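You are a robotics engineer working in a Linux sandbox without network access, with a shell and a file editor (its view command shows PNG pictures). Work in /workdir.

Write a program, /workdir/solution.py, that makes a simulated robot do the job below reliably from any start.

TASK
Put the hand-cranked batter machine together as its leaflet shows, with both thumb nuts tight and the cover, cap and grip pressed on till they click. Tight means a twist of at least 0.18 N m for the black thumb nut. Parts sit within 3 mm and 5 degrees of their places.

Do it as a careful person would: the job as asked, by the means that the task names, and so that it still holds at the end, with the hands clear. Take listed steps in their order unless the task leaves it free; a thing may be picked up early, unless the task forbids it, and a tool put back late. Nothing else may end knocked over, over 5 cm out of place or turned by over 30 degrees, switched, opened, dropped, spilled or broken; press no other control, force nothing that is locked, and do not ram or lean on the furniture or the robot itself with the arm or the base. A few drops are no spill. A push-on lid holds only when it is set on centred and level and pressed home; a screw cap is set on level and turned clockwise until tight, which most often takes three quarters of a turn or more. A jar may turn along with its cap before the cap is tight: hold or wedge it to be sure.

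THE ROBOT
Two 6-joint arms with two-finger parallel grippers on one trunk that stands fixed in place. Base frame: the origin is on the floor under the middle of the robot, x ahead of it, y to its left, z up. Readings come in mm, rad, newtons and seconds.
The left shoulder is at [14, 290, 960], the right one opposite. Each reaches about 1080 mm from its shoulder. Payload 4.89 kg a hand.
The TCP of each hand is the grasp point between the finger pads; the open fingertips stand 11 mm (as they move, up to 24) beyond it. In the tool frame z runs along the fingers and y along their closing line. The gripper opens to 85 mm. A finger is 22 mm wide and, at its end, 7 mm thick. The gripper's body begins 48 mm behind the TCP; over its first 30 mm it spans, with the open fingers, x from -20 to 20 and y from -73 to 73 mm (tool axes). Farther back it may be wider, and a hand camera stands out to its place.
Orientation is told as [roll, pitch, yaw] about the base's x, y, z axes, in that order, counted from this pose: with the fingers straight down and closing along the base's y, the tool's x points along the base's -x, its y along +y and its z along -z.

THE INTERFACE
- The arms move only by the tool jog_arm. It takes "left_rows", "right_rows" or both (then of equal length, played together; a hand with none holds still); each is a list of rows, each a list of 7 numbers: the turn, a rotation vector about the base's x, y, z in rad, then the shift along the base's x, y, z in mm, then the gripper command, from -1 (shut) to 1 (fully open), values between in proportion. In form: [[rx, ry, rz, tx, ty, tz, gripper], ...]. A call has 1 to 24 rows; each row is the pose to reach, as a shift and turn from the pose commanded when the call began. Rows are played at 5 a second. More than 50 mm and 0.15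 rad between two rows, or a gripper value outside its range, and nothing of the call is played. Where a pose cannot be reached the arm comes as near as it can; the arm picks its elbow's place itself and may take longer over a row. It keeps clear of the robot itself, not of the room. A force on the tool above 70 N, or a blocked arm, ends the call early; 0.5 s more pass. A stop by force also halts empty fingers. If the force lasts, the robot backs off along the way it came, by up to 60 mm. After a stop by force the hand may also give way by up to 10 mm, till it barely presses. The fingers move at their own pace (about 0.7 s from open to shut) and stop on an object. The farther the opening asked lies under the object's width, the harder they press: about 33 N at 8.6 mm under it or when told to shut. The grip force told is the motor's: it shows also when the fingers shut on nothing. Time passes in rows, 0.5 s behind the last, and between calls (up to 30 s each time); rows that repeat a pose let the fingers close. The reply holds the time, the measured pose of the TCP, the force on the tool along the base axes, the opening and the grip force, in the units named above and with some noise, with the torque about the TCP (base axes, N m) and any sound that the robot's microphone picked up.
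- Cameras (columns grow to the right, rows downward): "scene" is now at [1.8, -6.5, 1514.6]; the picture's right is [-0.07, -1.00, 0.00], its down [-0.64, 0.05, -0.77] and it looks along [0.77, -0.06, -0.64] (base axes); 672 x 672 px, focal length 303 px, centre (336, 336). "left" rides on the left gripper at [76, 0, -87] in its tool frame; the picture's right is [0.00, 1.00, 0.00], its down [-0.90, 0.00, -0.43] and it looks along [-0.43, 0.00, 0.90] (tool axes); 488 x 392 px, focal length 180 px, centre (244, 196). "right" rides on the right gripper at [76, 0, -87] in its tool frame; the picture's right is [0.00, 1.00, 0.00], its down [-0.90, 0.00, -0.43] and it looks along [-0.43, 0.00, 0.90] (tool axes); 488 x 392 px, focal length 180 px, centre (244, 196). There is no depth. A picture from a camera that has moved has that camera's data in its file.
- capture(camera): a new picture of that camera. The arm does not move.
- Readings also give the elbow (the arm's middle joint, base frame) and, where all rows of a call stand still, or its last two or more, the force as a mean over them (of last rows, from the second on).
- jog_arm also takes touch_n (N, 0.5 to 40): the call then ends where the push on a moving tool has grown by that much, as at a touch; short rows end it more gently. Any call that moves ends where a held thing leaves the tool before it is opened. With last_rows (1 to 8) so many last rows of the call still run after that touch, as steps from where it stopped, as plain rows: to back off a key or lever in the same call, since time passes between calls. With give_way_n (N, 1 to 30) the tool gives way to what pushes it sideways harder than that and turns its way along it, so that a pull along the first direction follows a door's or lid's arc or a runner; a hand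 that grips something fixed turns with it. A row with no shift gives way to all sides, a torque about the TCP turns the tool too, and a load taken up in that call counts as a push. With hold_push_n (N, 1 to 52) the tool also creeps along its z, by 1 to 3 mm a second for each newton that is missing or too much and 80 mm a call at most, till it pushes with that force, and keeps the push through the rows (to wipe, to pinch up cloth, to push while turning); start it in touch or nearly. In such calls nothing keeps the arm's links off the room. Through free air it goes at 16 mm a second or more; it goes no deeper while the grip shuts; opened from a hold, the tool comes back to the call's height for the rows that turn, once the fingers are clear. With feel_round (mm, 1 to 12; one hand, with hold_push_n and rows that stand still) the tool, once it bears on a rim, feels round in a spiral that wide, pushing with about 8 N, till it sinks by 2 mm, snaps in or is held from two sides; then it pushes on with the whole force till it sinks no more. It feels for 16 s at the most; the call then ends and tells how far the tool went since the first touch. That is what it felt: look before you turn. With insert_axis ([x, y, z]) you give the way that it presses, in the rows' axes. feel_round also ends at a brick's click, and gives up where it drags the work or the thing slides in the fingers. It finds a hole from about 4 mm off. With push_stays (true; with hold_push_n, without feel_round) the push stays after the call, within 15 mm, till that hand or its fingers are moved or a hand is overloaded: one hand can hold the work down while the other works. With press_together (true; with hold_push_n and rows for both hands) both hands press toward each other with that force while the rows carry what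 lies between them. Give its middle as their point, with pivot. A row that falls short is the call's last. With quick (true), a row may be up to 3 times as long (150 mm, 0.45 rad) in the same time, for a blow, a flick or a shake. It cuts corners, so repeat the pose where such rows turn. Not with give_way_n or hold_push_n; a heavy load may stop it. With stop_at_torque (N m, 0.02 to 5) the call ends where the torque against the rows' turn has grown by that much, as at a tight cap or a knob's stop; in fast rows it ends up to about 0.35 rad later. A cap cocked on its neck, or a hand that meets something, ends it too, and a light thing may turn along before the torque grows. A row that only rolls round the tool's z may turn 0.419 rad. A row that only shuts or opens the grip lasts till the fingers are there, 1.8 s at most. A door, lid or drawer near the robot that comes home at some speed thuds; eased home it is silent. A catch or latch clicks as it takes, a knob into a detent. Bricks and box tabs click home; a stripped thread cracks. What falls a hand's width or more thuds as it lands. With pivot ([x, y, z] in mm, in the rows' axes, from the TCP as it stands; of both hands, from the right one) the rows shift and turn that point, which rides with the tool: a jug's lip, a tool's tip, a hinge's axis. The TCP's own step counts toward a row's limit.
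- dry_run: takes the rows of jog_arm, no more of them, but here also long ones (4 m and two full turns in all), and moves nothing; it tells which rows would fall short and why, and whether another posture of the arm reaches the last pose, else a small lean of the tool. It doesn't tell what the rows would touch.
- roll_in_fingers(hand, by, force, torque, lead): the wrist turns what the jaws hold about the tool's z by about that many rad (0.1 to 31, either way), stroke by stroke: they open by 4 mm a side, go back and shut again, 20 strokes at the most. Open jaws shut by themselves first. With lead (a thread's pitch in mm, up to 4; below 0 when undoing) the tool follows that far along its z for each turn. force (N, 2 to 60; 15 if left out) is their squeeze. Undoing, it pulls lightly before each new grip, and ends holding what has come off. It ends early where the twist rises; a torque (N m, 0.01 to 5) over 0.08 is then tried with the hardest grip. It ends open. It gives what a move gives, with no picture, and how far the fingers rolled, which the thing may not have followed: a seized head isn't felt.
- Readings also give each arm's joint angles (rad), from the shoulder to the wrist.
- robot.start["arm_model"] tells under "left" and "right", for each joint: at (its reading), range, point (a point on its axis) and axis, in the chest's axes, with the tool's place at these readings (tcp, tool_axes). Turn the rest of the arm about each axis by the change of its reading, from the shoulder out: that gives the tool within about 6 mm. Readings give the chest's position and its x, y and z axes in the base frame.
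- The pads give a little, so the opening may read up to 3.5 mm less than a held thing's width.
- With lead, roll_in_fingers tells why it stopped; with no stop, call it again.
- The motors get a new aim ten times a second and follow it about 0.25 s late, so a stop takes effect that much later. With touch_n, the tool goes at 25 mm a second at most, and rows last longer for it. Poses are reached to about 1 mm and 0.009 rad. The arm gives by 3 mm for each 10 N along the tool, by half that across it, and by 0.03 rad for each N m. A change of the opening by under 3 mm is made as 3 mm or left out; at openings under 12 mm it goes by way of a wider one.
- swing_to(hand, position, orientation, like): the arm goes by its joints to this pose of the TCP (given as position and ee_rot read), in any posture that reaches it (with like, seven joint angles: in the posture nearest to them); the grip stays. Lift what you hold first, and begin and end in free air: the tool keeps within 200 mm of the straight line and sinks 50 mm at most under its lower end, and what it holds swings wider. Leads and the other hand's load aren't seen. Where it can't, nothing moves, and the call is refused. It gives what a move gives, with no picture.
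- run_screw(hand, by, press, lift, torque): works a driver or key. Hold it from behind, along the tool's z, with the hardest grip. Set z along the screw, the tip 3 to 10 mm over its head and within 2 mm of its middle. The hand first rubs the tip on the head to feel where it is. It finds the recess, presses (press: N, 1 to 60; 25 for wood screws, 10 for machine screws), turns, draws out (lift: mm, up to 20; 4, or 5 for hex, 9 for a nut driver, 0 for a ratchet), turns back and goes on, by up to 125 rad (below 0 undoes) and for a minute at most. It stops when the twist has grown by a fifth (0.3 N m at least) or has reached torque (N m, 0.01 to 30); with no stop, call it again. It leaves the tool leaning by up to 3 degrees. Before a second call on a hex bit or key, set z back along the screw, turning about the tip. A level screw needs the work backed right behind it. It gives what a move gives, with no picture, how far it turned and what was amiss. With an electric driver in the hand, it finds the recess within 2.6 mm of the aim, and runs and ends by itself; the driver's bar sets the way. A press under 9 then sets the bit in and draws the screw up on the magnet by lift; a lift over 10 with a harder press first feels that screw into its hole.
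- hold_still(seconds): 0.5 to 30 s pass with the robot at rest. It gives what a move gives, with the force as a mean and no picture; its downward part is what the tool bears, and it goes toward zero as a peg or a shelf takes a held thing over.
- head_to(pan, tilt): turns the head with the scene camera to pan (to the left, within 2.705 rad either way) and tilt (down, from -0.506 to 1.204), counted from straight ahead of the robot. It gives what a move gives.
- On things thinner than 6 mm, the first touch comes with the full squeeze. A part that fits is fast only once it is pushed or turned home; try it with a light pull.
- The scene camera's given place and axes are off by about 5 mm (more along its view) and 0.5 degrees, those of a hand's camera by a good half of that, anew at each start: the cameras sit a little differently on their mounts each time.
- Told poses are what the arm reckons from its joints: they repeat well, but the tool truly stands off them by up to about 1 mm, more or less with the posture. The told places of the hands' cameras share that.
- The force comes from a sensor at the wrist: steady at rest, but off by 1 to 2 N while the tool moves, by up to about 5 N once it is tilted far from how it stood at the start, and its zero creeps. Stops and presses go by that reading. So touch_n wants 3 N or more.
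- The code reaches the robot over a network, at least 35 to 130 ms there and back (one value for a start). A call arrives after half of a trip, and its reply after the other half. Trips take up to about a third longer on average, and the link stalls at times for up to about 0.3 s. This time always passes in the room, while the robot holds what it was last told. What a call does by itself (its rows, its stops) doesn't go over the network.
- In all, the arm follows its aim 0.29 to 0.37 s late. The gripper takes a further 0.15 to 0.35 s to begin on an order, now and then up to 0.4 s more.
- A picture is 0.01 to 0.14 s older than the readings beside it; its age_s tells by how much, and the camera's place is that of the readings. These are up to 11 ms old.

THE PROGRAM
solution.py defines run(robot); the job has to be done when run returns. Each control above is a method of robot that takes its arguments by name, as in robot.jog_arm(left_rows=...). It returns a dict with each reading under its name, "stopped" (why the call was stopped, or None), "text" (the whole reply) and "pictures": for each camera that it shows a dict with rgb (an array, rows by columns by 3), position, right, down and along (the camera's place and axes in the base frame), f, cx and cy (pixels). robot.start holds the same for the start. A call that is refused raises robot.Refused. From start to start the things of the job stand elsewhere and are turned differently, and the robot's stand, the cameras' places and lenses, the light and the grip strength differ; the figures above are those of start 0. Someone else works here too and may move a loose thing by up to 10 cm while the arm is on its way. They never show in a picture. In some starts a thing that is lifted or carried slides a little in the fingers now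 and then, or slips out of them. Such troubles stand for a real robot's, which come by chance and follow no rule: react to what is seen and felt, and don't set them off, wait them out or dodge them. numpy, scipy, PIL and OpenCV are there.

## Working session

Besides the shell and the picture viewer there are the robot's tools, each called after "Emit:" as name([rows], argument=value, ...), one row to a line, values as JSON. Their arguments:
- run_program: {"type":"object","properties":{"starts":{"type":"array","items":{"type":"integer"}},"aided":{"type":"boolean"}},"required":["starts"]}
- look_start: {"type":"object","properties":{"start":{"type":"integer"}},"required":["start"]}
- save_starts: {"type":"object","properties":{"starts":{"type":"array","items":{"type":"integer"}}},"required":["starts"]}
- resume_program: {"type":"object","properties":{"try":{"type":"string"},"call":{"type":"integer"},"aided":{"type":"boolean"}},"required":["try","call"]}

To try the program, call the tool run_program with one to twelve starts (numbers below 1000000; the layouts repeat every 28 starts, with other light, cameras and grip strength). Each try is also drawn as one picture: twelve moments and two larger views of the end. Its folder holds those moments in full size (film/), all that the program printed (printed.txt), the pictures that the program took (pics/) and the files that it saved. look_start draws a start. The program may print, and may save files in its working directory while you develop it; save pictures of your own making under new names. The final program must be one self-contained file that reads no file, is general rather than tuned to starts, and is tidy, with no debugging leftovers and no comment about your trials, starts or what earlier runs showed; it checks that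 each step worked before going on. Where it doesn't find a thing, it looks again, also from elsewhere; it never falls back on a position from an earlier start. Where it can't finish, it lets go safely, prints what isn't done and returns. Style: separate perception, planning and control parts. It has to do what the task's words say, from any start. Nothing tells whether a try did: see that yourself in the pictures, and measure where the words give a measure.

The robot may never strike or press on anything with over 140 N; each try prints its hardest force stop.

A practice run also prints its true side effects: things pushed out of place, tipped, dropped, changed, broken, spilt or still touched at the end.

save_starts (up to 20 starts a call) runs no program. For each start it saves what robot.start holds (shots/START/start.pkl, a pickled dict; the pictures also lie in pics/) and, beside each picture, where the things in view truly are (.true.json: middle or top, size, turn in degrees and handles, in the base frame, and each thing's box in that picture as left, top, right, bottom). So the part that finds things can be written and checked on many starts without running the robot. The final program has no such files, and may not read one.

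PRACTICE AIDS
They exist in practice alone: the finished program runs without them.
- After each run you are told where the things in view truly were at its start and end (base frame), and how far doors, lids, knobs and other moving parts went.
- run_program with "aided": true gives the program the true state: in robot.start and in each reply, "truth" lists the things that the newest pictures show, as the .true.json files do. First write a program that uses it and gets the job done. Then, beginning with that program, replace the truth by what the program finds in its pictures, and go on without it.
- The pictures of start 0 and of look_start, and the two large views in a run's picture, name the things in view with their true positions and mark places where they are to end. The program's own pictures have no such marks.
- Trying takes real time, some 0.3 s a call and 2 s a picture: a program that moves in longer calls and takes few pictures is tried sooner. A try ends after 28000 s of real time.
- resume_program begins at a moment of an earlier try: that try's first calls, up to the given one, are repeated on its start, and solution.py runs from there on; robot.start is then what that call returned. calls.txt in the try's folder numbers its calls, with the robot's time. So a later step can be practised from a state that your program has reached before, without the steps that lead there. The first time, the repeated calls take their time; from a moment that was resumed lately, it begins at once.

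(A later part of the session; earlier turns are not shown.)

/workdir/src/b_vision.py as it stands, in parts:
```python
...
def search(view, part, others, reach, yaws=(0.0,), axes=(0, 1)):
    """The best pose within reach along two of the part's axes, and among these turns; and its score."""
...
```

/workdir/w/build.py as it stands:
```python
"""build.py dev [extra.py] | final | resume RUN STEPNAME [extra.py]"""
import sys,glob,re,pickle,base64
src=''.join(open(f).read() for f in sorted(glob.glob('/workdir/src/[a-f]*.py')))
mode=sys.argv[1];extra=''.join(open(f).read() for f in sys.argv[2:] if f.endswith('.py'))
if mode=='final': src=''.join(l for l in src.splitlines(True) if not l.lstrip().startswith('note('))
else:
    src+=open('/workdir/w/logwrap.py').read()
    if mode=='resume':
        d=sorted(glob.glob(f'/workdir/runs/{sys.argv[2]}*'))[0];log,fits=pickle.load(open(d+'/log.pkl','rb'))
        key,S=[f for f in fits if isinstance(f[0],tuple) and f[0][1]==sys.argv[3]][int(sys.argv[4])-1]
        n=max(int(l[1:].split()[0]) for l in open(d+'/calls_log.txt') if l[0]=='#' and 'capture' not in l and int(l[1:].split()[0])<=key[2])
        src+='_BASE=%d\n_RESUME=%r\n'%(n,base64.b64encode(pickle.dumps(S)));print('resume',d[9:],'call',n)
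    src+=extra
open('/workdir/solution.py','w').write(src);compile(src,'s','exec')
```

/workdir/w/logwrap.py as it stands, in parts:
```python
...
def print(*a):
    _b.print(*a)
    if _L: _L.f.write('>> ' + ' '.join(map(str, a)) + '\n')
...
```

```bash
cd /workdir && sed -n '170,235p' runs/053_start273/calls.txt | cut -c1-260; cat src/b_vision.py
```

```text
170 446.2 s capture
171 448.6 s jog_arm
172 453.5 s jog_arm
173 458.9 s jog_arm
174 462.2 s jog_arm
175 463.4 s jog_arm
176 464.9 s jog_arm
177 466.2 s jog_arm
178 467.9 s jog_arm
179 469.9 s jog_arm
180 470.0 s capture
181 472.7 s jog_arm
182 472.7 s capture
183 476.2 s jog_arm
184 477.6 s jog_arm
185 479.0 s jog_arm
186 482.3 s jog_arm
187 482.3 s capture
188 485.0 s jog_arm
189 485.1 s capture
190 512.1 s jog_arm
191 513.4 s jog_arm
192 515.0 s jog_arm
193 518.0 s jog_arm
194 518.1 s capture
195 519.6 s jog_arm
196 521.0 s jog_arm
197 522.9 s jog_arm
198 523.0 s capture
199 525.8 s jog_arm
200 525.9 s capture
201 529.5 s jog_arm
202 533.3 s jog_arm
203 533.4 s capture
204 535.9 s jog_arm
205 536.0 s capture
206 559.9 s jog_arm
207 562.7 s jog_arm
208 562.8 s capture
209 565.5 s jog_arm
210 565.6 s capture
211 568.6 s jog_arm
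212 572.7 s jog_arm
213 572.8 s capture
214 575.5 s jog_arm
215 575.6 s capture
216 598.1 s jog_arm
217 601.8 s jog_arm
218 601.8 s capture
219 604.5 s jog_arm
220 604.6 s capture
221 607.9 s jog_arm
222 612.4 s jog_arm
223 612.5 s capture
224 615.8 s jog_arm
225 615.8 s capture
226 636.9 s jog_arm
227 638.5 s jog_arm
228 641.0 s jog_arm
229 641.0 s capture
230 644.7 s jog_arm
231 648.2 s jog_arm
232 648.3 s capture
233 651.3 s jog_arm
234 651.4 s capture
235 655.0 s jog_arm
# ======================================================================================
# Perception: pictures, the hand cameras' mounts, and shapes fitted to the edges seen
# ======================================================================================

# How each surface differs from the table in brightness (where that is sure), redness and yellowness.
TINTS = {"table": (0, 0, 0), "steel": (0, 0, 0), "bevel": (0, 0, 0), "mirror": (0, 0, 0), "black": (-1, 0, 0),
         "white": (0.8, 0, 0), "green": (0, -0.29, 0), "red": (0, 0.6, 0.3), "gold": (0, 0.15, 0.42),
         "wood": (0, 0.3, 0.38), "brown": (0, 0.29, 0.29), "cream": (0, 0.05, 0.17), "clear": (0, -0.06, -0.09)}

# Each colour's brightness, with redness and yellowness as shares of it; and how far these may stray.
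HUES = {"green": ((0.58, -0.45, -0.1), (0.5, 0.25, 0.3)), "red": ((0.45, 1.1, 0.6), (0.5, 0.55, 0.4)),
        "gold": ((0.6, 0.26, 0.7), (0.6, 0.2, 0.27)), "wood": ((0.6, 0.3, 0.44), (0.5, 0.15, 0.2)),
        "brown": ((0.45, 0.47, 0.46), (0.45, 0.2, 0.2)), "black": ((0.2, 0, 0), (0.28, 0.25, 0.25)),
        "clear": ((0.88, -0.07, -0.1), (0.6, 0.08, 0.08)), "cream": ((0.7, 0.07, 0.2), (0.6, 0.14, 0.14)),
        "steel": ((0.85, 0, -0.02), (0.9, 0.12, 0.12))}

NOMINAL_MOUNT = motion((76.2, 0, -86.2), (0, -25.49 * DEG, 0)) @ pose(yaw=90 * DEG)

# Straight edges in the outline of one half of the open gripper: both ends, in the tool frame.
GRIPPER_EDGES = np.array([
    [11.94, -72.01, -54.07, 11.94, -73.69, -40.79], [7.28, -65.75, -32.58, 7.28, -60.81, -30.78],
    [7.14, -55.73, -21.45, 7.14, -55.65, -3.65], [10.73, -49.18, 1.59, 10.73, -49.15, 7.57],
    [11.02, -48.00, 8.02, 11.02, -42.56, 7.72], [7.36, -42.50, 11.30, -4.66, -42.50, 11.31],
    [-10.64, -42.50, 7.39, -10.67, -42.50, -23.98], [16.75, -30.78, -46.82, 16.75, -21.06, -58.17],
    [10.74, -14.79, -48.14, 10.73, -8.21, -48.14], [11.57, -7.14, -48.77, 8.46, -0.84, -48.77],
    [22.69, -36.43, -57.86, 22.69, -27.84, -67.28], [-12.14, -58.65, -56.70, -12.14, -60.56, -40.72],
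]).reshape(-1, 2, 3)


def sample(image, pixels):
    """The image's values at an array of (column, row) places, of shape (a, b, 2)."""
    return cv2.remap(image, pixels.astype(np.float32), None, cv2.INTER_LINEAR, borderMode=cv2.BORDER_REPLICATE)


class View:
    """A hand camera's picture with its pose, as channels of brightness, redness and yellowness."""

    def __init__(self, picture, tool, mount, width):
        self.f = picture["f"]
        self.centre = np.array([picture["cx"], picture["cy"]]) - 0.5
        self.tool, self.camera = tool, tool @ mount
        rgb = np.asarray(picture["rgb"], np.float32)
        self.free = np.ones(rgb.shape[:2], np.uint8)
        self.mask_gripper(width)
        self.free = cv2.erode(self.free, np.ones((5, 5), np.uint8), borderValue=0)
        self.rgb = rgb / self.white(rgb)
        mix = np.float32([[1 / 3, 1, 0.5], [1 / 3, -1, 0.5], [1 / 3, 0, -1]])
        self.channels = self.rgb @ mix
        self.slopes = [ndimage.gaussian_filter(self.channels, (0.8, 0.8, 0), order=order)
                       for order in ((0, 1, 0), (1, 0, 0))]

    def mask_gripper(self, width):
        for half, corners in hand_links(width):
            points = [(x, *corner) for corner in corners for x in (half, -half)]
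            pixels = np.round(self.project(carry(self.tool, points))).astype(np.int32)
            cv2.fillConvexPoly(self.free, cv2.convexHull(pixels), 0)

    def mask_part(self, part):
        for z, _, _, outlines in SHAPES[part.kind]:
            for line in outlines:
                pixels = self.project(carry(part.pose, np.c_[line, np.full(len(line), z)]))
                cv2.drawContours(self.free, [np.round(pixels).astype(np.int32)], 0, 0, cv2.FILLED)

    def white(self, rgb):
        """The colour of the grey table top: the usual one among the brighter pixels that fall on it."""
        rows, cols = np.multiply(np.nonzero(self.free[::4, ::4]), 4)
        places = self.on_plane(np.c_[cols, rows], TABLE)[:, :2]
        on_table = np.all((places > WORK_AREA[0] + 50) & (places < WORK_AREA[1] - 50), axis=1)
        pixels = cv2.blur(rgb, (5, 5))[rows, cols][on_table | (on_table.sum() < 200)] + 1
        return np.median(pixels[pixels.min(1) >= np.percentile(pixels.min(1), 50)], axis=0)

    def likeness(self, colour, pixels):
        """How much the picture has this colour at these places, from 0 to 1."""
        hue = sample(self.channels, pixels)
        hue[..., 1:] /= np.maximum(hue[..., :1], 0.15)
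        usual, stray = HUES[colour]
        return np.clip(1.5 - (((hue - usual) / stray) ** 2).sum(-1), 0, 1)

    def project(self, points):
        local = (points - self.camera[:3, 3]) @ self.camera[:3, :3]
        return local[..., :2] / np.maximum(local[..., 2:], 5.0) * self.f + self.centre

    def rays(self, pixels):
        flat = (np.asarray(pixels, float) - self.centre) / self.f
        return np.concatenate([flat, np.ones_like(flat[..., :1])], -1) @ self.camera[:3, :3].T

    def on_plane(self, pixels, height, frame=np.eye(4)):
        """Where these pixels' rays reach a height of the frame, in that frame."""
        eye = carry(inverse(frame), self.camera[:3, 3])
        rays = self.rays(pixels) @ frame[:3, :3]
        return eye + rays * ((height - eye[2]) / np.minimum(rays[..., 2], -1e-3))[..., None]

    def shows(self, pixels):
        limit = np.array(self.free.shape[::-1]) - 1
        index = np.clip(np.round(pixels), 0, limit).astype(int)
        return self.free[index[..., 1], index[..., 0]] > 0


def peaks(profiles, offsets, pull=0.0):
    """The place and height of the best peak in each row; pull favours those near the middle."""
    inner = profiles[:, 1:-1]
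    is_peak = (inner >= profiles[:, :-2]) & (inner > profiles[:, 2:]) & (inner > 0)
    best = np.argmax(is_peak * inner / (1 + pull * offsets[1:-1] ** 2), axis=1)
    rows = np.arange(len(best))
    before, top, after = (profiles[rows, best + k] for k in range(3))
    fraction = np.clip(0.5 * (before - after) / np.minimum(before - 2 * top + after, -1e-9), -1, 1)
    return offsets[best + 1] + fraction * (offsets[1] - offsets[0]), top * is_peak[rows, best]


def robust_solve(misses, weights, spread, softness, start):
    """The parameters, each held near zero by its spread, that make the misses (pixels) least."""
    scaled = start / spread
    for _ in range(6):
        now = misses(scaled * spread)
        slopes = np.array([misses((scaled + 1e-3 * e) * spread) - now for e in np.eye(len(spread))]) / 1e-3
        trust = weights / (1 + (now / softness) ** 2)
        scaled = scaled - np.linalg.solve((slopes * trust) @ slopes.T + np.eye(len(spread)),
                                          slopes @ (trust * now) + scaled)
    return scaled * spread


def find_mount(picture):
    """The camera's true pose in the tool frame, from the open gripper's outline; and its support."""
    view = View(picture, np.eye(4), NOMINAL_MOUNT, WIDE_OPEN)
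    bright = np.asarray(picture["rgb"], np.float32).max(2)
    edges = np.r_[GRIPPER_EDGES, GRIPPER_EDGES[:, ::-1] * [1, -1, 1]]
    along = np.repeat(edges[:, 1] - edges[:, 0], 10, axis=0)
    points = np.repeat(edges[:, 0], 10, axis=0) + along * np.tile(np.linspace(0.05, 0.95, 10), len(edges))[:, None]
    tangents = unit(view.project(points + 0.01 * along) - view.project(points))
    normals = tangents[:, ::-1] * [1, -1]

    shifts = np.array(list(itertools.product(np.arange(-12, 12.1, 1.5), repeat=3)))
    pixels = view.project(points - shifts[:, None])
    contrast = sample(bright, pixels + 3 * normals) - sample(bright, pixels - 3 * normals)
    error = np.r_[shifts[np.argmax(np.clip(contrast, 0, 60).sum(1))], np.zeros(4)]

    def outline(values):
        view.camera = motion(NOMINAL_MOUNT[:3, 3] + values[:3], values[3:6])
        view.camera[:3, :3] = view.camera[:3, :3] @ NOMINAL_MOUNT[:3, :3]
        return view.project(points) + values[6] * normals

    def misses(values):
        return ((outline(values) - seen) * normals).sum(1)

    for reach in (5, 3, 3):
        offsets = np.arange(-reach, reach + 0.1, 0.25)
        lines = outline(error)[:, None] + normals[:, None] * offsets[:, None]
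        profiles = sum(sample(bright, lines + k * tangents[:, None]) for k in (-0.7, 0, 0.7)) / 3
        found, strength = peaks(ndimage.gaussian_filter1d(profiles, 2.8, axis=1, order=1), offsets)
        seen = outline(error) + normals * found[:, None]
        error = robust_solve(misses, 10 * np.clip(strength / 5, 0, 1), np.array([5, 5, 5, 0.005, 0.005, 0.005, 0.3]),
                             reach / 12, error)
    support = np.mean((np.abs(misses(error)) < 0.4) & (strength > 1))
    return view.camera, support


class Edges:
    """The edges that a part would show in a view, with the other parts before and behind it."""

    FINE = 3

    def __init__(self, view, part, others=(), most=700):
        self.view = view
        self.points, self.normals = np.zeros((0, 3)), np.zeros((0, 2))
        self.contrast, self.colours = np.zeros((0, 3)), np.zeros(0, str)
        own = view.project(part.corners())
        corner = np.maximum(np.floor(own.min(0)) - 4, 0)
        far_corner = np.minimum(np.ceil(own.max(0)) + 4, view.free.shape[::-1])
        size = (far_corner - corner).astype(int) * self.FINE
        if size.min() > 8 * self.FINE:
            spans = [(other, view.project(other.corners()[::5])) for other in others]
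            slices = self.stack(part, [other for other, span in spans
                                       if np.all(span.max(0) > corner) and np.all(span.min(0) < far_corner)])
            order = np.zeros(size[::-1], np.uint16)
            for number, piece in enumerate(slices, 1):
                cv2.fillPoly(order, [np.round((line - corner) * self.FINE * 16).astype(np.int32) for line in piece[5]],
                             number, shift=4)
            self.trace(order, corner, slices, part, most)

    def stack(self, part, others):
        """The slices below the camera from the bottom up, in which order they hide each other from it."""
        slices = []
        for owner, each in enumerate([part, *others]):
            for z, colour, is_top, outlines in SHAPES[each.kind]:
                origin = each.pose[:3, 3] + z * each.pose[:3, 2]
                if owner == 0 or colour != "clear" and origin[2] < self.view.camera[2, 3]:
                    lines = [self.view.project(origin + line @ each.pose[:3, :2].T) for line in outlines]
                    slices.append((origin[2], owner, z, colour, is_top, lines))
        return sorted(slices, key=lambda piece: piece[0])

    def trace(self, order, corner, slices, part, most):
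        names = list(TINTS)
        owner = np.array([-1] + [s[1] for s in slices])
        height = np.array([0.0] + [s[2] for s in slices])
        colour = np.array([0] + [names.index(s[3]) for s in slices])
        face = (2 * colour + [False, *(s[4] for s in slices)] + 32 * (owner == 0)).astype(np.uint8)
        faces, rim = face[order], 3 * self.FINE
        inside = np.zeros(order.shape, bool)
        inside[rim:-rim, rim:-rim] = True
        over = np.zeros(order.shape, bool)
        for axis, way in itertools.product((0, 1), (1, -1)):
            over |= (np.roll(faces, way, axis) != faces) & (np.roll(order, way, axis) < order)
        rows, cols = np.nonzero(over & inside & (faces >= 32))
        visible = np.nonzero(self.view.shows(np.c_[cols, rows] / self.FINE + corner))[0]
        chosen = np.random.default_rng(0).permutation(visible)[:min(most, len(visible) // 2)]
        rows, cols = rows[chosen], cols[chosen]

        disc = np.array([p for p in itertools.product(range(-3, 4), repeat=2) if np.hypot(*p) < 3.3])
        alike = faces[rows[:, None] + disc[:, 1], cols[:, None] + disc[:, 0]] == faces[rows, cols][:, None]
        normals = unit(-(alike @ disc.astype(float)))

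        def beside(pixels):
            step = np.round(normals * pixels * self.FINE).astype(int)
            return order[rows + step[:, 1], cols + step[:, 0]]

        front, back, farther, within = order[rows, cols], beside(0.7), beside(2), beside(-2)
        tints = np.array(list(TINTS.values()))
        contrast = tints[colour[back]] - tints[colour[front]]
        tinted = np.linalg.norm(contrast, axis=1) > 0.15
        alone = (face[farther] == face[back]) & (face[within] == face[front])
        outer = (owner[back] != 0) & (owner[farther] != 0)
        mirror = names.index("mirror")
        keep = ((alone | outer | tinted & (colour[farther] == colour[back])) & (face[back] != face[front])
                & (colour[front] != mirror) & (colour[back] != mirror))
        pixels = np.c_[cols, rows][keep] / self.FINE + corner
        self.points = self.view.on_plane(pixels, height[front[keep]], part.pose)
        self.normals = normals[keep]
        self.contrast = (unit(contrast) * tinted[:, None])[keep]
        self.colours = np.array(names)[colour[front[keep]]]

    def strength(self, pixels):
        """How much the picture has the expected edge at these places: a row for each edge point."""
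        slope = sum(sample(self.view.slopes[k], pixels) * self.normals[:, k, None, None] for k in (0, 1))
        expected = (slope * self.contrast[:, None]).sum(2)
        any_kind = np.linalg.norm(slope * [0.7, 1, 1], axis=2)
        return np.where(self.contrast.any(1)[:, None], expected, any_kind) * self.view.shows(pixels)

    def pixels(self, frame):
        return self.view.project(carry(frame, self.points))

    def match(self, frame, reach):
        """Finds the picture's edge next to each edge point."""
        offsets = np.arange(-reach - 0.5, reach + 0.6, 0.5)
        start = self.pixels(frame)
        found, strength = peaks(self.strength(start[:, None] + self.normals[:, None] * offsets[:, None]),
                                offsets, pull=2 / reach ** 2)
        self.seen = start + self.normals * found[:, None]
        self.weights = np.clip((strength - 0.008) / 0.04, 0, 1)

    def misses(self, frame):
        return ((self.pixels(frame) - self.seen) * self.normals).sum(1)

    def colouring(self, frame):
        """How well the picture has the part's colours inside its edges; bare metal and glass take any."""
        inside = self.pixels(frame)[:, None] - self.normals[:, None] * np.array([1.0, 2.0, 3.5])[:, None]
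        shares = [self.view.likeness(colour, inside[self.colours == colour]).max(1)
                  for colour in set(self.colours) - {"steel", "bevel", "white", "clear"}]
        return float(np.concatenate(shares).mean()) if shares else 1.0


def search(view, part, others, reach, yaws=(0.0,), axes=(0, 1)):
    """The best pose within reach along two of the part's axes, and among these turns; and its score."""
    step = distance(view.camera, part.pose) / view.f
    steps = np.arange(-np.ceil(reach / step), np.ceil(reach / step) + 1) * step
    shifts = np.array(list(itertools.product(steps, repeat=2))) @ part.pose[:3, list(axes)].T
    best = (part.pose, 0.0)
    for yaw in yaws:
        frame = part.pose @ pose(yaw=yaw)
        edges = Edges(view, part.at(frame), others, most=300)
        if len(edges.points) >= 15:
            strength = edges.strength(view.project(carry(frame, edges.points)[:, None] + shifts))
            scores = np.tanh(strength / 0.06).mean(0)
            if scores.max() > best[1]:
                best = (motion(shifts[np.argmax(scores)]) @ frame, float(scores.max()))
    return best


def refine(views, part, others, spread, pivot=np.eye(4), reaches=(3, 2, 1.5)):
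    """Fits the pose to the edges; the spread tells how free it is along and about the pivot's axes.

    Gives the pose and the share of the edges that the pictures bear out.
    """
    spread = np.r_[np.maximum(spread, 1e-6), 0.15]
    error = np.zeros(7)

    def frame(values):
        return part.pose @ pivot @ motion(values[:3], values[3:6]) @ inverse(pivot)

    def misses(values):
        return np.concatenate([edges.misses(frame(values)) for edges in sets]) + values[6]

    for reach in reaches:
        sets = [Edges(view, part.at(frame(error)), others) for view in views]
        sets = [edges for edges in sets if len(edges.points) >= 15]
        if not sets:
            return part.pose, 0.0
        for edges in sets:
            edges.match(frame(error), reach)
        weights = np.concatenate([edges.weights for edges in sets])
        error = robust_solve(misses, weights, spread, reach / 3, error)
    return frame(error), float(np.mean((np.abs(misses(error)) < 0.8) & (weights > 0.15)))
```

```bash
cd /workdir && cat w/logwrap.py w/sq.sh w/st.sh w/ed.py; ls w/x_*; cat w/x_drop4.py; python w/build.py dev && md5sum solution.py
```

```text
# ---- development wrapper
import pickle as _pk, builtins as _b, traceback as _tb, time as _time, base64 as _b64
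_NAMES={'stand':'machine stand','bowl':'batter bowl','bridge':'gear bridge','beater':'paddle beater','small gear':'small gear','large gear':'large gear','crank':'crank arm','nut':'black thumb nut','cover':'gear cover','cap':'hub cap','grip':'crank grip'}
def _l(v): return ','.join('%g'%round(x,3) for x in v)
class _Log:
    def __init__(s, robot):
        s._r = robot; s.start = robot.start; s.Refused = robot.Refused; s.log = [('start', {}, robot.start)]; s.last = robot.start; s.kind='stand'
        s.f = open('calls_log.txt', 'w')
    def __getattr__(s, name):
        def call(**kw):
            try: r = getattr(s._r, name)(**kw)
            except s.Refused as e:
                print('REFUSED', name, e); raise
            s.log.append((name, kw, r)); n=len(s.log)-1+_BASE
            if 'left_position' in r:
                s.last = r
                h = kw.get('hand') or ('left' if 'left_rows' in kw else 'right')
                rows = kw.get(h + '_rows', [[0] * 7])
                ex = {k[:40]: (('touch' if 'changed by as much' in v else v[:130]) if isinstance(v, str) else v) for k, v in r.items() if v and not k.startswith(('stopped in', 'left_', 'right_', 'left joints', 'right joints', 'chest', 'head', 'text', 'truth', 'time_s', 'pictures'))}
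                line = '#%d %.0fs %s n%d %s p %s r %s F %s T %s w%.1f %s' % (n, r['time_s'], h[0], len(rows), ' '.join('%s=%s'%(k[:6],v) for k, v in kw.items() if not k.endswith('t_rows') and k != 'hand'), _l(r[h + '_position']), _l(r[h + '_ee_rot']), _l(r[h + '_force']), _l(r[h + '_wrist_torque']), r[h + '_width'], ex or '')
            else:
                line = '#%d %s' % (n, name) + ''.join(' | TRUE %s z%g yaw %g tilt %g'%(_l(t['centre'][:2]),t['foot_top_z'][0],t['yaw'],t['tilt']) for t in r.get('truth',[]) if _NAMES[s.kind] in t['name'])
                if _A: _FITS.append((len(s.log)-1,_state(_A)))
            s.f.write(line + '\n'); s.f.flush()
            return r
        return call
_run = run
_L = _A = None
_FITS = []
_BASE = 0
_RESUME = None
def _state(A):
    P=A.bench.parts;ix=lambda p:None if p is None else P.index(p)
    return dict(parts=[(p.kind,p.pose,ix(p.base)) for p in P],handled=[p.handled for p in P],machine=[ix(p) for p in A.bench.machine],done={k:ix(p) for k,p in A.done.items()},arms={s:dict(mounts=list(a.mounts),opening=a.opening,hold=a.hold,part=ix(a.part),width=a.width) for s,a in A.arms.items()})
def _restore(A,S):
    P=[Part(k,T) for k,T,b in S['parts']]
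    for p,(k,T,b) in zip(P,S['parts']): p.base=None if b is None else P[b]
    for p,h in zip(P,S.get('handled',[])): p.handled=h
    A.bench.parts=P;A.bench.leaflet=P[0];A.bench.machine=[P[i] for i in S['machine']];A.done={k:P[i] for k,i in S['done'].items()};A.unsure=True
    for s,a in A.arms.items(): a.mounts=S['arms'][s]['mounts'];a.opening=S['arms'][s]['opening']
def print(*a):
    _b.print(*a)
    if _L: _L.f.write('>> ' + ' '.join(map(str, a)) + '\n')
def note(*a):
    global _A
    if a[0]=='step':
        _L.kind=a[1];_A=a[3];a=('==== STEP',a[2]);_FITS.append((('step',a[1],len(_L.log)-1+_BASE),_state(_A)))
    line='   ' + ' '.join(map(str, a)) + '\n'
    if line!=_L.__dict__.get('line'): _L.f.write(line)
    _L.line=line
def fmt(T): return '%.1f %.1f %.1f yaw %.1f tilt %.1f' % (*T[:3, 3], yaw_of(T) / DEG, tilt_of(T) / DEG)
def _resumed(self):
    _restore(self,_pk.loads(_b64.b64decode(_RESUME)))
    for step in STEPS:
        if step.name not in self.done: self.do(step)
    for arm in self.arms.values(): self.press_again(arm)
def run(robot):
    global _L
    _L = _Log(robot); t = _time.time()
    if _RESUME: Assembly.build=_resumed
    try: _run(_L)
    except Exception: note(_tb.format_exc()); print('CRASH', _tb.format_exc().splitlines()[-1])
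    finally:
        import resource; note('real time %.0f cpu %.0f rss %d' % (_time.time() - t, _time.process_time(), resource.getrusage(0).ru_maxrss//1024))
        for n, k, r in _L.log:
            for p in r.get('pictures', {}).values(): p['rgb'] = cv2.imencode('.png', np.asarray(p['rgb']))[1]
        _pk.dump((_L.log, _FITS), open('log.pkl', 'wb')); _L.f.close()
#!/bin/bash
# sq.sh run step first last
for k in $(seq $3 $4); do bash /workdir/w/st.sh $1 "$2" $k 260 | grep -E 'recognise|plan|sight|>>|TRUE|gripped|bore' | grep -v 'sight bridge\|sight holder' | sed -E 's/([0-9]{2,})\.[0-9]( |$|\x27)/\1\2/g; s/ yaw / y/g; s/ tilt / t/g; s/nominal.*//; s/^#([0-9]+) /#\1\t/' | awk -F'\t' '/TRUE/{if($2==t)next;t=$2}{print}' | cut -c1-${5:-150}; done
#!/bin/bash
# st.sh run "step name" [occurrence] [cols]
awk -v s="==== STEP $2" -v k=${3:-1} '/==== STEP/{on=0} index($0,s){n++; if(n==k)on=1} on' /workdir/runs/$1/calls_log.txt | grep -v "^   found\|^     or " | sed -E "s/ tilt 0(\.0)?( |$)/ /g; s/capture \| //; s/stopped in row [0-9]+ \((left|right) hand\): //; s/'stopped': //; s/ insert=\[0, 0, -1\]//; s/ T [-0-9.]+,[-0-9.]+,/ Tz/; s/ r (-?0(\.00[0-9])?,){2}/ r /; s/ [0-9]+s ([lr]) n/ \1/; s/  +/ /g" | cut -c1-${4:-150}
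def sub(f,*pairs):
    import glob
    f=glob.glob('/workdir/src/'+f+'_*')[0] if len(f)==1 else f
    s=open(f).read()
    for a,b in zip(pairs[::2],pairs[1::2]):
        if isinstance(a,tuple):
            i=s.index(a[0]);j=s.index(a[1],i) if a[1] else len(s);s=s[:i]+b+s[j:]
        else:
            assert a in s,(f,a)
            s=s.replace(a,b)
    open(f,'w').write(s)
w/x_a.py
w/x_drop.py
w/x_drop2.py
w/x_drop3.py
w/x_drop4.py
w/x_unsure.py

_line_up=Assembly.line_up
_seen=set();_rng=None
def _dropping_line_up(self,arm,step):
    global _rng
    if _rng is None: _rng=np.random.default_rng(int(abs(arm.robot.start['pictures']['scene']['position'][0])*1000) if 'pictures' in arm.robot.start and 'scene' in arm.robot.start['pictures'] else 0)
    if step.name not in _seen:
        _seen.add(step.name)
        if _rng.random()<{'bowl':.2,'bridge':.25,'nut':.5,'beater':.9,'small gear':.4,'large gear':.5,'cover':.6,'crank':1,'cap':1,'grip':1}[step.kind]:
            T=Terrain(self.bench.others(arm.part))
            route=T.route(arm.hand(),arm.aim,plan_look(T,arm.hand(),step.kind,arm.hold,self.setting(arm,self.goals(step))))
            rows=[];play=arm.play;arm.play=lambda poses,**o:rows.extend(poses);arm.move(*route,step=30.0);arm.play=play
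            k=int(_rng.integers(0,2 if step.kind=='beater' else 5));rows=rows[:k+3];arm.part=None
            g=[2*w/85-1 for w in (arm.opening,arm.width+3)];arm.opening=arm.width+3
            arm.jog([np.r_[turn_between(arm.aim,p),(p-arm.aim)[:3,3],g[i>=k]].tolist() for i,p in enumerate(rows)],rows[-1])
            raise Mishap('TEST DROP %d'%k)
    return _line_up(self,arm,step)
Assembly.line_up=_dropping_line_up

def _build_on(self):
    self.survey(list(self.bench.parts))
    for step in STEPS:
        if step.base not in self.done: continue
        try: self.do(step)
        except Mishap as m:
            print('GIVEN UP',m)
            self.free_hands()
            for p in self.bench.loose(step.kind):
                if p.handled: _lost.append(p)
        for arm in self.arms.values(): self.press_again(arm)
_lost=[];_loose=Bench.loose
Bench.loose=lambda self,kind:[p for p in _loose(self,kind) if p not in _lost]
Assembly.build=_build_on
def print(*a):
    if a[0].startswith(('GIVEN','Not','The','CRASH','Stopped')): _b.print(*a)
    if _L: _L.f.write('>> ' + ' '.join(map(str, a)) + '\n')
e0c43675e4f9bc38e47d750c23963057  solution.py
```

Emit:
run_program(starts=[273,274,278], aided=true)

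```text
start 273: the program ran to its end; ended at 795 s after 367 calls; force stops 0; side effects: none; picture: runs/054_start273/film.png
truly, at the start (base frame, mm): batter machine stand middle [758.0, -26.0, 813.0], turned -86.0 degrees; enamel batter bowl middle [694.0, 258.0, 786.0], turned -85.0 degrees; gear bridge middle [866.0, 255.0, 762.0], turned -91.0 degrees; paddle beater middle [895.0, -250.0, 809.0], turned -74.0 degrees; small gear middle [668.0, -199.0, 746.0], turned -67.0 degrees; paddle beater middle [917.0, -328.0, 809.0], turned -74.0 degrees; small gear middle [731.0, -218.0, 746.0], turned -73.0 degrees; large gear middle [679.0, -290.0, 764.0], turned -91.0 degrees; crank arm middle [625.0, 116.0, 755.0], turned -74.0 degrees; black thumb nut middle [625.0, -8.0, 748.0], turned -87.0 degrees; black thumb nut middle [624.0, -64.0, 748.0], turned -89.0 degrees; gear cover middle [791.0, -335.0, 754.0], turned -92.0 degrees; red hub cap middle [778.0, -235.0, 747.0], turned -81.0 degrees; wooden crank grip middle [618.0, -108.0, 758.0], turned -82.0 degrees
truly, at the end (base frame, mm): batter machine stand middle [758.0, -26.0, 813.0], turned -86.0 degrees; enamel batter bowl middle [758.0, -27.0, 802.0], turned -125.0 degrees; gear bridge middle [758.0, -26.0, 874.0], turned -85.0 degrees; paddle beater middle [755.0, 14.0, 839.0], turned -86.0 degrees; small gear middle [754.0, 15.0, 883.0], turned 94.0 degrees; paddle beater middle [762.0, -66.0, 839.0], turned -85.0 degrees; small gear middle [763.0, -67.0, 883.0], turned -85.0 degrees; large gear middle [759.0, -27.0, 899.0], turned -85.0 degrees; crank arm middle [761.0, -53.0, 918.0], turned -86.0 degrees; black thumb nut middle [750.0, 78.0, 882.0], turned -100.0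 degrees; black thumb nut middle [766.0, -129.0, 882.0], turned -143.0 degrees; gear cover middle [758.0, -26.0, 888.0], turned -86.0 degrees; red hub cap middle [759.0, -27.0, 922.0], turned -107.0 degrees; wooden crank grip middle [763.0, -82.0, 930.0], turned -76.0 degrees
left beater: it slipped out of the fingers
The batter machine is together.

start 274: the program ran to its end; ended at 844 s after 362 calls; force stops 0; side effects: none; picture: runs/054_start274/film.png
truly, at the start (base frame, mm): batter machine stand middle [784.0, -32.0, 813.0], turned -106.0 degrees; enamel batter bowl middle [678.0, 212.0, 786.0], turned -86.0 degrees; gear bridge middle [854.0, 269.0, 762.0], turned -88.0 degrees; paddle beater middle [902.0, -357.0, 809.0], turned -104.0 degrees; small gear middle [649.0, -240.0, 746.0], turned -111.0 degrees; paddle beater middle [883.0, -436.0, 809.0], turned -104.0 degrees; small gear middle [749.0, -230.0, 746.0], turned -101.0 degrees; large gear middle [672.0, -319.0, 764.0], turned -82.0 degrees; crank arm middle [650.0, 72.0, 755.0], turned -83.0 degrees; black thumb nut middle [653.0, -3.0, 748.0], turned -94.0 degrees; black thumb nut middle [621.0, -77.0, 748.0], turned -96.0 degrees; gear cover middle [769.0, -339.0, 754.0], turned -88.0 degrees; red hub cap middle [835.0, -227.0, 747.0], turned -114.0 degrees; wooden crank grip middle [653.0, -152.0, 758.0], turned -116.0 degrees; beater holder middle [893.0, -397.0, 792.0], turned -104.0 degrees; samovar urn middle [786.0, -695.0, 796.0], turned -90.0 degrees
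truly, at the end (base frame, mm): batter machine stand middle [784.0, -32.0, 813.0], turned -106.0 degrees; enamel batter bowl middle [784.0, -31.0, 802.0], turned -69.0 degrees; gear bridge middle [785.0, -32.0, 874.0], turned -106.0 degrees; paddle beater middle [797.0, 6.0, 839.0], turned -106.0 degrees; small gear middle [774.0, -72.0, 883.0], turned -106.0 degrees; paddle beater middle [774.0, -71.0, 839.0], turned -106.0 degrees; small gear middle [797.0, 7.0, 883.0], turned 74.0 degrees; large gear middle [785.0, -33.0, 899.0], turned -106.0 degrees; crank arm middle [778.0, -59.0, 918.0], turned -106.0 degrees; black thumb nut middle [812.0, 68.0, 882.0], turned -81.0 degrees; black thumb nut middle [757.0, -132.0, 882.0], turned -100.0 degrees; gear cover middle [785.0, -32.0, 888.0], turned -105.0 degrees; red hub cap middle [785.0, -33.0, 922.0], turned -173.0 degrees; wooden crank grip middle [770.0, -87.0, 930.0], turned -118.0 degrees; beater holder middle [893.0, -396.0, 792.0], turned -104.0 degrees
cover: it slipped out of the fingers
The batter machine is together.

start 278: the program ran to its end; ended at 813 s after 364 calls; force stops 0; side effects: none; picture: runs/054_start278/film.png
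truly, at the start (base frame, mm): batter machine stand middle [785.0, -40.0, 813.0], turned -87.0 degrees; enamel batter bowl middle [714.0, 263.0, 786.0], turned -105.0 degrees; gear bridge middle [928.0, 237.0, 762.0], turned -95.0 degrees; paddle beater middle [886.0, -351.0, 809.0], turned -62.0 degrees; small gear middle [657.0, -257.0, 746.0], turned -123.0 degrees; paddle beater middle [924.0, -422.0, 809.0], turned -62.0 degrees; small gear middle [722.0, -203.0, 746.0], turned -82.0 degrees; large gear middle [647.0, -339.0, 764.0], turned -111.0 degrees; crank arm middle [644.0, 80.0, 755.0], turned -123.0 degrees; black thumb nut middle [641.0, 2.0, 748.0], turned -76.0 degrees; black thumb nut middle [681.0, -47.0, 748.0], turned -96.0 degrees; gear cover middle [761.0, -354.0, 754.0], turned -114.0 degrees; red hub cap middle [794.0, -256.0, 747.0], turned -90.0 degrees; wooden crank grip middle [647.0, -129.0, 758.0], turned -103.0 degrees; beater holder middle [905.0, -386.0, 792.0], turned -62.0 degrees; samovar urn middle [786.0, -695.0, 796.0], turned -90.0 degrees
truly, at the end (base frame, mm): batter machine stand middle [785.0, -40.0, 813.0], turned -87.0 degrees; enamel batter bowl middle [785.0, -41.0, 802.0], turned -159.0 degrees; gear bridge middle [785.0, -40.0, 874.0], turned -87.0 degrees; paddle beater middle [783.0, 0.0, 839.0], turned -88.0 degrees; small gear middle [788.0, -81.0, 883.0], turned -87.0 degrees; paddle beater middle [787.0, -81.0, 839.0], turned -87.0 degrees; small gear middle [784.0, 0.0, 883.0], turned 92.0 degrees; large gear middle [785.0, -41.0, 899.0], turned -88.0 degrees; crank arm middle [786.0, -67.0, 918.0], turned -88.0 degrees; black thumb nut middle [790.0, -144.0, 882.0], turned -17.0 degrees; black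 thumb nut middle [780.0, 64.0, 882.0], turned -85.0 degrees; gear cover middle [785.0, -40.0, 888.0], turned -87.0 degrees; red hub cap middle [785.0, -41.0, 922.0], turned -162.0 degrees; wooden crank grip middle [787.0, -96.0, 930.0], turned -53.0 degrees
grip: it isn't where it was
The batter machine is together.
```

```bash
cd /workdir; md5sum solution.py; bash w/st.sh 054_start273 "left beater" 1 200; echo ------; bash w/st.sh 054_start273 "left beater" 2 200 | head -40; echo; bash w/st.sh 054_start274 "cap" 1 170 | head -16; echo; bash w/st.sh 054_start278 "cap" 1 170 | head -16
```

```text
e0c43675e4f9bc38e47d750c23963057  solution.py
 ==== STEP left beater
 plan beater ('right', 34) 892.7 -249.8 876.4 yaw 15.7 tilt 10.0 room 41 cost 0.6 set 752.6 13.8 906.4 yaw 4.7 tilt 10.0
#141 r1 p 765.4,-128.8,941 r -0.648 F 0.1,-0.8,-0.3 Tz0 w41.1 
#142 r1 p 765.4,-128.8,941 r -0.648 F 0.1,-0.8,-0.4 Tz0 w34.3 
#143 r8 p 893,-249.7,921.2 r 0.002,-0.176,0.272 F -1.1,0.1,-1 Tz-0.01 w34.3 
#144 TRUE 895,-250 z752 yaw -74 | TRUE 917,-328 z752 yaw -74 
 sight holder 905.5 -288.3 740.0 yaw -74.5 q 0.83 moved 0.3
 sight beater 894.7 -249.5 844.0 yaw -74.5 q 0.85 moved 0.2
#145 r1 p 892.7,-250.5,911.2 r 0.002,-0.176,0.272 F -0.4,0.3,-0.2 Tz0 w34.3 
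#146 r7 touch_=8.0 p 892.5,-249.7,876.7 r 0.002,-0.176,0.272 F -0.5,0,-0.7 Tz0 w34.3 
#147 r1 p 892.6,-249.7,876.7 r 0.002,-0.176,0.272 F -0.4,0,-0.3 Tz0 w9.9 
#148 TRUE 895,-250 z752 yaw -74 | TRUE 917,-328 z752 yaw -74 
 gripped beater 894.7 -249.2 844.0 yaw -74.4 tilt 0.3 q 0.83 nominal 894.6 -249.2 844.0 yaw -74.4 tilt 0.3
#149 r22 touch_=12.0 p 892.3,-249.7,934 r 0.002,-0.176,0.272 F -0.4,0.2,-0.9 Tz0 w0.0 {'the held thing left the tool; the commanded pose is now the measured one'}
#150 r1 p 892.3,-249.7,934 r 0.002,-0.176,0.272 F -0.5,0,-1.1 Tz-0.01 w14.0 
>> left beater: it slipped out of the fingers
------
 ==== STEP left beater
#151 r1 p 892.2,-249.7,941.3 r 0.002,-0.176,0.272 F -0.7,-0.3,-1 Tz0.01 w14.0 
#152 r1 p 892.2,-249.6,941.4 r 0.002,-0.176,0.272 F -0.8,-0.3,-0.7 Tz0 w85.3 
#153 r6 p 779.9,-150.3,1030.3 r 0.002 F 0.3,-0.8,-0.3 Tz0.01 w85.3 
#154 TRUE 895,-249 z752 yaw -74 | TRUE 917,-328 z752 yaw -74 
#155 r7 p 880,-350.5,1030.2 r 0.002 F 0.2,-0.5,-0.2 Tz0.01 w85.3 
#156 TRUE 895,-249 z752 yaw -74 | TRUE 917,-328 z752 yaw -74 
#157 r11 p 519.6,-399.4,1029.8 r 0.002 F 0.1,-0.6,-0.1 Tz0.02 w85.3 
#158 l1 p 519.8,399.6,1029.7 r -0.003 F -1.7,0.2,-1.1 Tz0.01 w41.6 
#159 l1 p 519.8,399.6,1029.7 r -0.003 F -1.8,0.4,-1.3 Tz0.01 w85.3 
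#160 l13 p 800.3,19.5,1029.6 r -0.004 F -0.9,0.2,-1.2 Tz0.01 w85.3 
#161 TRUE 895,-249 z752 yaw -74 | TRUE 917,-328 z752 yaw -74 
#162 l6 p 779.6,200.4,1029.8 r -0.002 F -0.9,-0.3,-1.1 Tz0.01 w85.3 
#163 TRUE 895,-249 z752 yaw -74 | TRUE 917,-328 z752 yaw -74 
 machine 0.8 758.3 -26.9 864.0 yaw -85.5 
 beater fits | 914.8 -431.6 774.6 yaw -69.7 tilt 74.2 -0.01 | 863.4 -260.0 773.8 yaw 107.7 tilt 69.9 0.04 | 860.1 -308.2 904.7 yaw -72.1 tilt 53.2 0.05 | 859.3 -249.9 774.1 yaw 107.7 tilt 69.7 0.02
 plan beater ('right', 34) 892.9 -250.2 876.4 yaw 15.4 tilt 10.0 room 41 cost 0.8 set 753.0 13.3 906.4 yaw 4.5 tilt 10.0
#164 l10 p 519.8,399.6,1029.3 r -0.004 F -0.6,0,-1.1 Tz0.01 w85.3 
#165 r1 p 519.7,-399.4,1029.8 r 0.003 F -0.1,-0.3,-0.2 Tz0.01 w85.3 
#166 r1 p 519.7,-399.4,1029.7 r 0.003 F -0.2,-0.2,-0.1 Tz0.01 w34.3 
#167 r12 p 893,-250.1,920.9 r -0.001,-0.17,0.265 F -1,-0.1,-0.9 Tz0 w34.3 
#168 TRUE 895,-249 z752 yaw -74 | TRUE 917,-328 z752 yaw -74 
 sight holder 905.4 -288.1 740.0 yaw -74.6 q 0.82 moved 0.5
 sight beater 894.8 -249.1 844.0 yaw -74.6 q 0.84 moved 0.2
#169 r1 p 893.1,-250.1,912.1 r -0.002,-0.171,0.265 F -0.6,0.5,-0.3 Tz0 w34.3 
#170 r8 touch_=8.0 p 892.7,-250,876.5 r -0.002,-0.169,0.265 F -0.4,0,-0.6 Tz0.01 w34.3 
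#171 r1 p 892.7,-250,876.4 r -0.002,-0.169,0.265 F -0.2,-0.1,-0.2 Tz0.01 w9.9 
#172 TRUE 895,-250 z752 yaw -74 | TRUE 917,-328 z752 yaw -74 
 gripped beater 894.5 -249.5 844.0 yaw -74.8 tilt 0.4 q 0.76 nominal 894.7 -249.6 844.0 yaw -74.8 tilt 0.4
#173 r22 touch_=12.0 p 892.9,-249.8,983.2 r -0.002,-0.169,0.265 F -0.5,-0.3,-1.6 Tz0 w9.9 
#174 r12 p 753.2,13.9,1026.2 r 0,-0.178,0.082 F -0.1,0,-0.8 Tz0.01 w9.9 
#175 TRUE 757,13 z890 yaw -85 tilt 1 | TRUE 917,-328 z752 yaw -74 
 carried beater 755.3 14.0 993.4 yaw -85.4 -> 755.2 13.9 982.0 yaw -85.4 n 251 from 110 to 134
 sight bridge 758.0 -25.2 864.0 yaw -85.5 q 0.71 moved 1.7
 goal 754.8 15.2 874.0 yaw -85.5 tool 755.0 15.4 917.2 yaw 4.6 tilt 6.6
#176 r1 p 755.3,15.6,1026.8 r 0.004,-0.119,0.08 F -0.4,0,-1 Tz0 w9.9 
#177 r2 p 755.2,15.8,1024.3 r 0.004,-0.118,0.082 F -0.8,-0.4,-0.7 Tz0.01 w9.9 
#178 r24 touch_=5.0 p 755.4,15.7,976.7 r 0.004,-0.118,0.082 F -0.5,-0.2,-0.6 Tz0.02 w9.9 
#179 r24 touch_=5.0 p 755.3,15.9,928.7 r 0.004,-0.116,0.082 F -0.4,-0.2,-0.4 Tz0.01 w9.9 
#180 r9 touch_=5.0 p 755.3,15,917.6 r 0.004,-0.116,0.082 F -0.6,-0.3,0.1 Tz0.01 w9.9 {'touch'}

 ==== STEP cap
 plan cap ('right', 43) 835.2 -226.9 767.7 yaw 75.0 room 49 cost 0.4 set 785.3 -33.3 942.2 yaw 29.1 
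#311 r1 p 778.6,-56.9,979.6 r 1.292 F 0.4,0.3,-0.7 Tz0 w28.8 
#312 r1 p 778.7,-56.9,979.5 r 1.292 F 0.5,0.2,-0.6 Tz-0.01 w42.9 
#313 r9 p 834.8,-226.9,812.1 r 1.309 F 1,0,0 Tz0.01 w42.9 
#314 TRUE 835,-227 z740 yaw -114 
 sight cap 835.0 -226.4 740.0 yaw 75.0 q 0.94 moved 0.5
 bore 0.98
#315 r1 p 834.9,-226.9,803.2 r 1.309 F 0.7,-0.3,0.1 Tz0.01 w42.9 
#316 r8 touch_=8.0 p 835.2,-226.8,768.2 r 1.309 F 0.3,-0.2,0.1 Tz0 w42.9 
#317 r1 p 835.2,-226.8,768.2 r 1.309 F 0.4,-0.1,-0.1 Tz-0.01 w19.5 
#318 TRUE 835,-227 z740 yaw -114 
 gripped cap 835.6 -226.2 740.0 yaw 75.0 tilt 0.4 q 0.99 nominal 835.4 -227.0 740.0 yaw 75.0 tilt 0.4
#319 r3 touch_=12.0 p 835,-226.9,782.3 r 1.309 F 0.6,-0.5,-1.2 Tz-0.01 w19.5 
#320 r13 p 784.3,-33.4,978.4 r 0.243 F 0.3,-0.7,0 Tz0 w19.5 
#321 TRUE 785,-33 z950 yaw -175 

 ==== STEP cap
 plan cap ('right', 43) 794.2 -256.5 767.7 yaw 90.0 room 40 cost 0.4 set 785.1 -40.6 942.2 yaw 17.6 
#293 r1 p 785.8,-65.1,975.5 r 1.616 F 0.4,-0.2,0 Tz-0.01 w28.8 
#294 r1 p 785.7,-65.1,975.7 r 1.616 F 0.1,-0.3,-0.2 Tz0 w42.7 
#295 r9 p 794,-257.1,812.4 r 1.576 F -0.1,0.2,-0.2 Tz0 w42.7 
#296 TRUE 794,-256 z740 yaw -90 
 sight cap 794.4 -256.0 740.0 yaw 90.0 q 0.98 moved 0.5
 bore 0.99
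#297 r1 p 794.3,-256.6,802.5 r 1.576 F 0.2,0,-0.3 Tz0.01 w42.7 
#298 r7 touch_=8.0 p 794.5,-256.5,767.6 r 1.576 F 0.1,0,0.1 Tz0.01 w42.7 
#299 r1 p 794.5,-256.5,767.7 r 1.567 F 0.2,-0.2,0.3 Tz0.02 w19.9 
#300 TRUE 794,-256 z740 yaw -90 
 gripped cap 794.3 -256.0 740.0 yaw 89.9 q 0.97 nominal 794.2 -256.7 740.0 yaw 89.9 
#301 r3 touch_=12.0 p 794.2,-256.6,782.8 r 1.567 F 0.6,-0.2,-0.5 Tz-0.02 w19.9 
#302 r15 p 783.8,-41,977.5 r 0.305 F -0.2,-0.5,0.3 Tz0 w19.9 
#303 TRUE 785,-41 z950 yaw -162 
```

```bash
cd /workdir && ls -la w/a.png && cp w/a.png w/sheet273.png; grep -H -B1 -A0 "carried beater" runs/*/calls_log.txt | grep -v '^--' | python3 -c "
import sys,re
prev=''
for l in sys.stdin:
    if 'carried beater' in l:
        m=re.search(r'runs/(\w+)/.*beater (\S+) (\S+) (\S+) yaw.*-> (\S+) (\S+) (\S+) yaw.*from (\d+) to (\d+)',l)
        if m:
            dz=float(m[7])-float(m[4]);g=int(m[9])-int(m[8])
            if g>8 and abs(dz)>4: print(m[1],'dz %.1f gain %d'%(dz,g),re.sub(r'.*#','#',prev)[:150].strip())
    prev=l
"; grep -c "" /dev/null; grep -h "carried beater" runs/*/calls_log.txt | wc -l; grep -H "beater" runs/0[2-5]*/printed.txt | grep -v "TEST\|GIVEN\|Not done" | sed 's/runs.//; s/.printed.txt//' | uniq -c | tail -40
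```

```text
-rw-r--r-- 1 agent agent 1578599 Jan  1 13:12 w/a.png
020_start11 dz -4.1 gain 26 #193 capture | TRUE 781,18 z782 yaw -89 tilt 0 | TRUE 782,-63 z898 yaw -89 tilt 0
020_start20 dz -7.2 gain 34 #154 capture | TRUE 779,0 z895 yaw -101 tilt 0 | TRUE 911,-399 z752 yaw -77 tilt 0
027_start116 dz -5.3 gain 43 #174 capture
027_start126 dz -6.2 gain 27 #181 capture
029_start129 dz -4.3 gain 38 #232 capture
029_start129 dz -7.9 gain 46 #235 capture
029_start133 dz -4.8 gain 40 #150 capture
045_start313 dz 7.5 gain 29 #394 capture | TRUE 758,5 z782 yaw -81 tilt 0 | TRUE 778,-96 z870 yaw 100 tilt 27
045_start313 dz 4.4 gain 44 #516 capture | TRUE 758,5 z782 yaw -81 tilt 0 | TRUE 776,-96 z870 yaw 102 tilt 27
045_start313 dz -6.9 gain 40 #525 capture | TRUE 758,5 z782 yaw -81 tilt 0 | TRUE 773,-81 z872 yaw 101 tilt 12
049_start323 dz -5.1 gain 29 #560 capture | TRUE 813,-7 z782 yaw 88 tilt 10 | TRUE 910,-338 z752 yaw -70 tilt 0
049_start323 dz -4.7 gain 24 #563 capture | TRUE 806,-6 z900 yaw 88 tilt 4 | TRUE 910,-338 z752 yaw -70 tilt 0
049_start326 dz -8.4 gain 16 #499 capture | TRUE 763,9 z782 yaw 52 tilt 0 | TRUE 759,-72 z894 yaw -93 tilt 0
050_start129 dz -4.1 gain 28 #161 capture | TRUE 742,-6 z897 yaw -88 tilt 0 | TRUE 938,-412 z752 yaw -55 tilt 0
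050_start323 dz -4.5 gain 14 #174 capture | TRUE 808,-8 z898 yaw -93 tilt 0 | TRUE 910,-338 z752 yaw -70 tilt 0
050_start330 dz -9.8 gain 11 #170 capture | TRUE 796,8 z782 yaw -105 tilt 0 | TRUE 774,-69 z892 yaw -105 tilt 0
054_start273 dz -11.4 gain 24 #175 capture | TRUE 757,13 z890 yaw -85 tilt 1 | TRUE 917,-328 z752 yaw -74 tilt 0
054_start273 dz -4.5 gain 25 #195 capture | TRUE 756,15 z782 yaw -85 tilt 0 | TRUE 762,-66 z897 yaw -86 tilt 0
0
495
      1 020_start15:left beater: it slipped out of the fingers
      5 025_start61:left beater: no hand can get at it
      1 025_start61:Stopped: the left beater failed 6 times
      1 035_start213:right beater: it slipped out of the fingers
      1 035_start214:left beater: it slipped out of the fingers
      1 039_start222:left beater: it slipped out of the fingers
      1 039_start222:left beater: it isn't where it was
      4 039_start222:left beater: no hand can get at it
      1 039_start222:Stopped: the left beater failed 6 times
      1 051_start248:left beater: it slipped out of the fingers
      1 052_start264:right beater: it slipped out of the fingers
      3 052_start265:left beater: it slipped out of the fingers
      1 053_start273:left beater: the hand can't set it in as it is held
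      7 053_start273:left beater: it isn't where it was
      1 053_start273:Stopped: the left beater failed 8 times
      1 054_start273:left beater: it slipped out of the fingers
```

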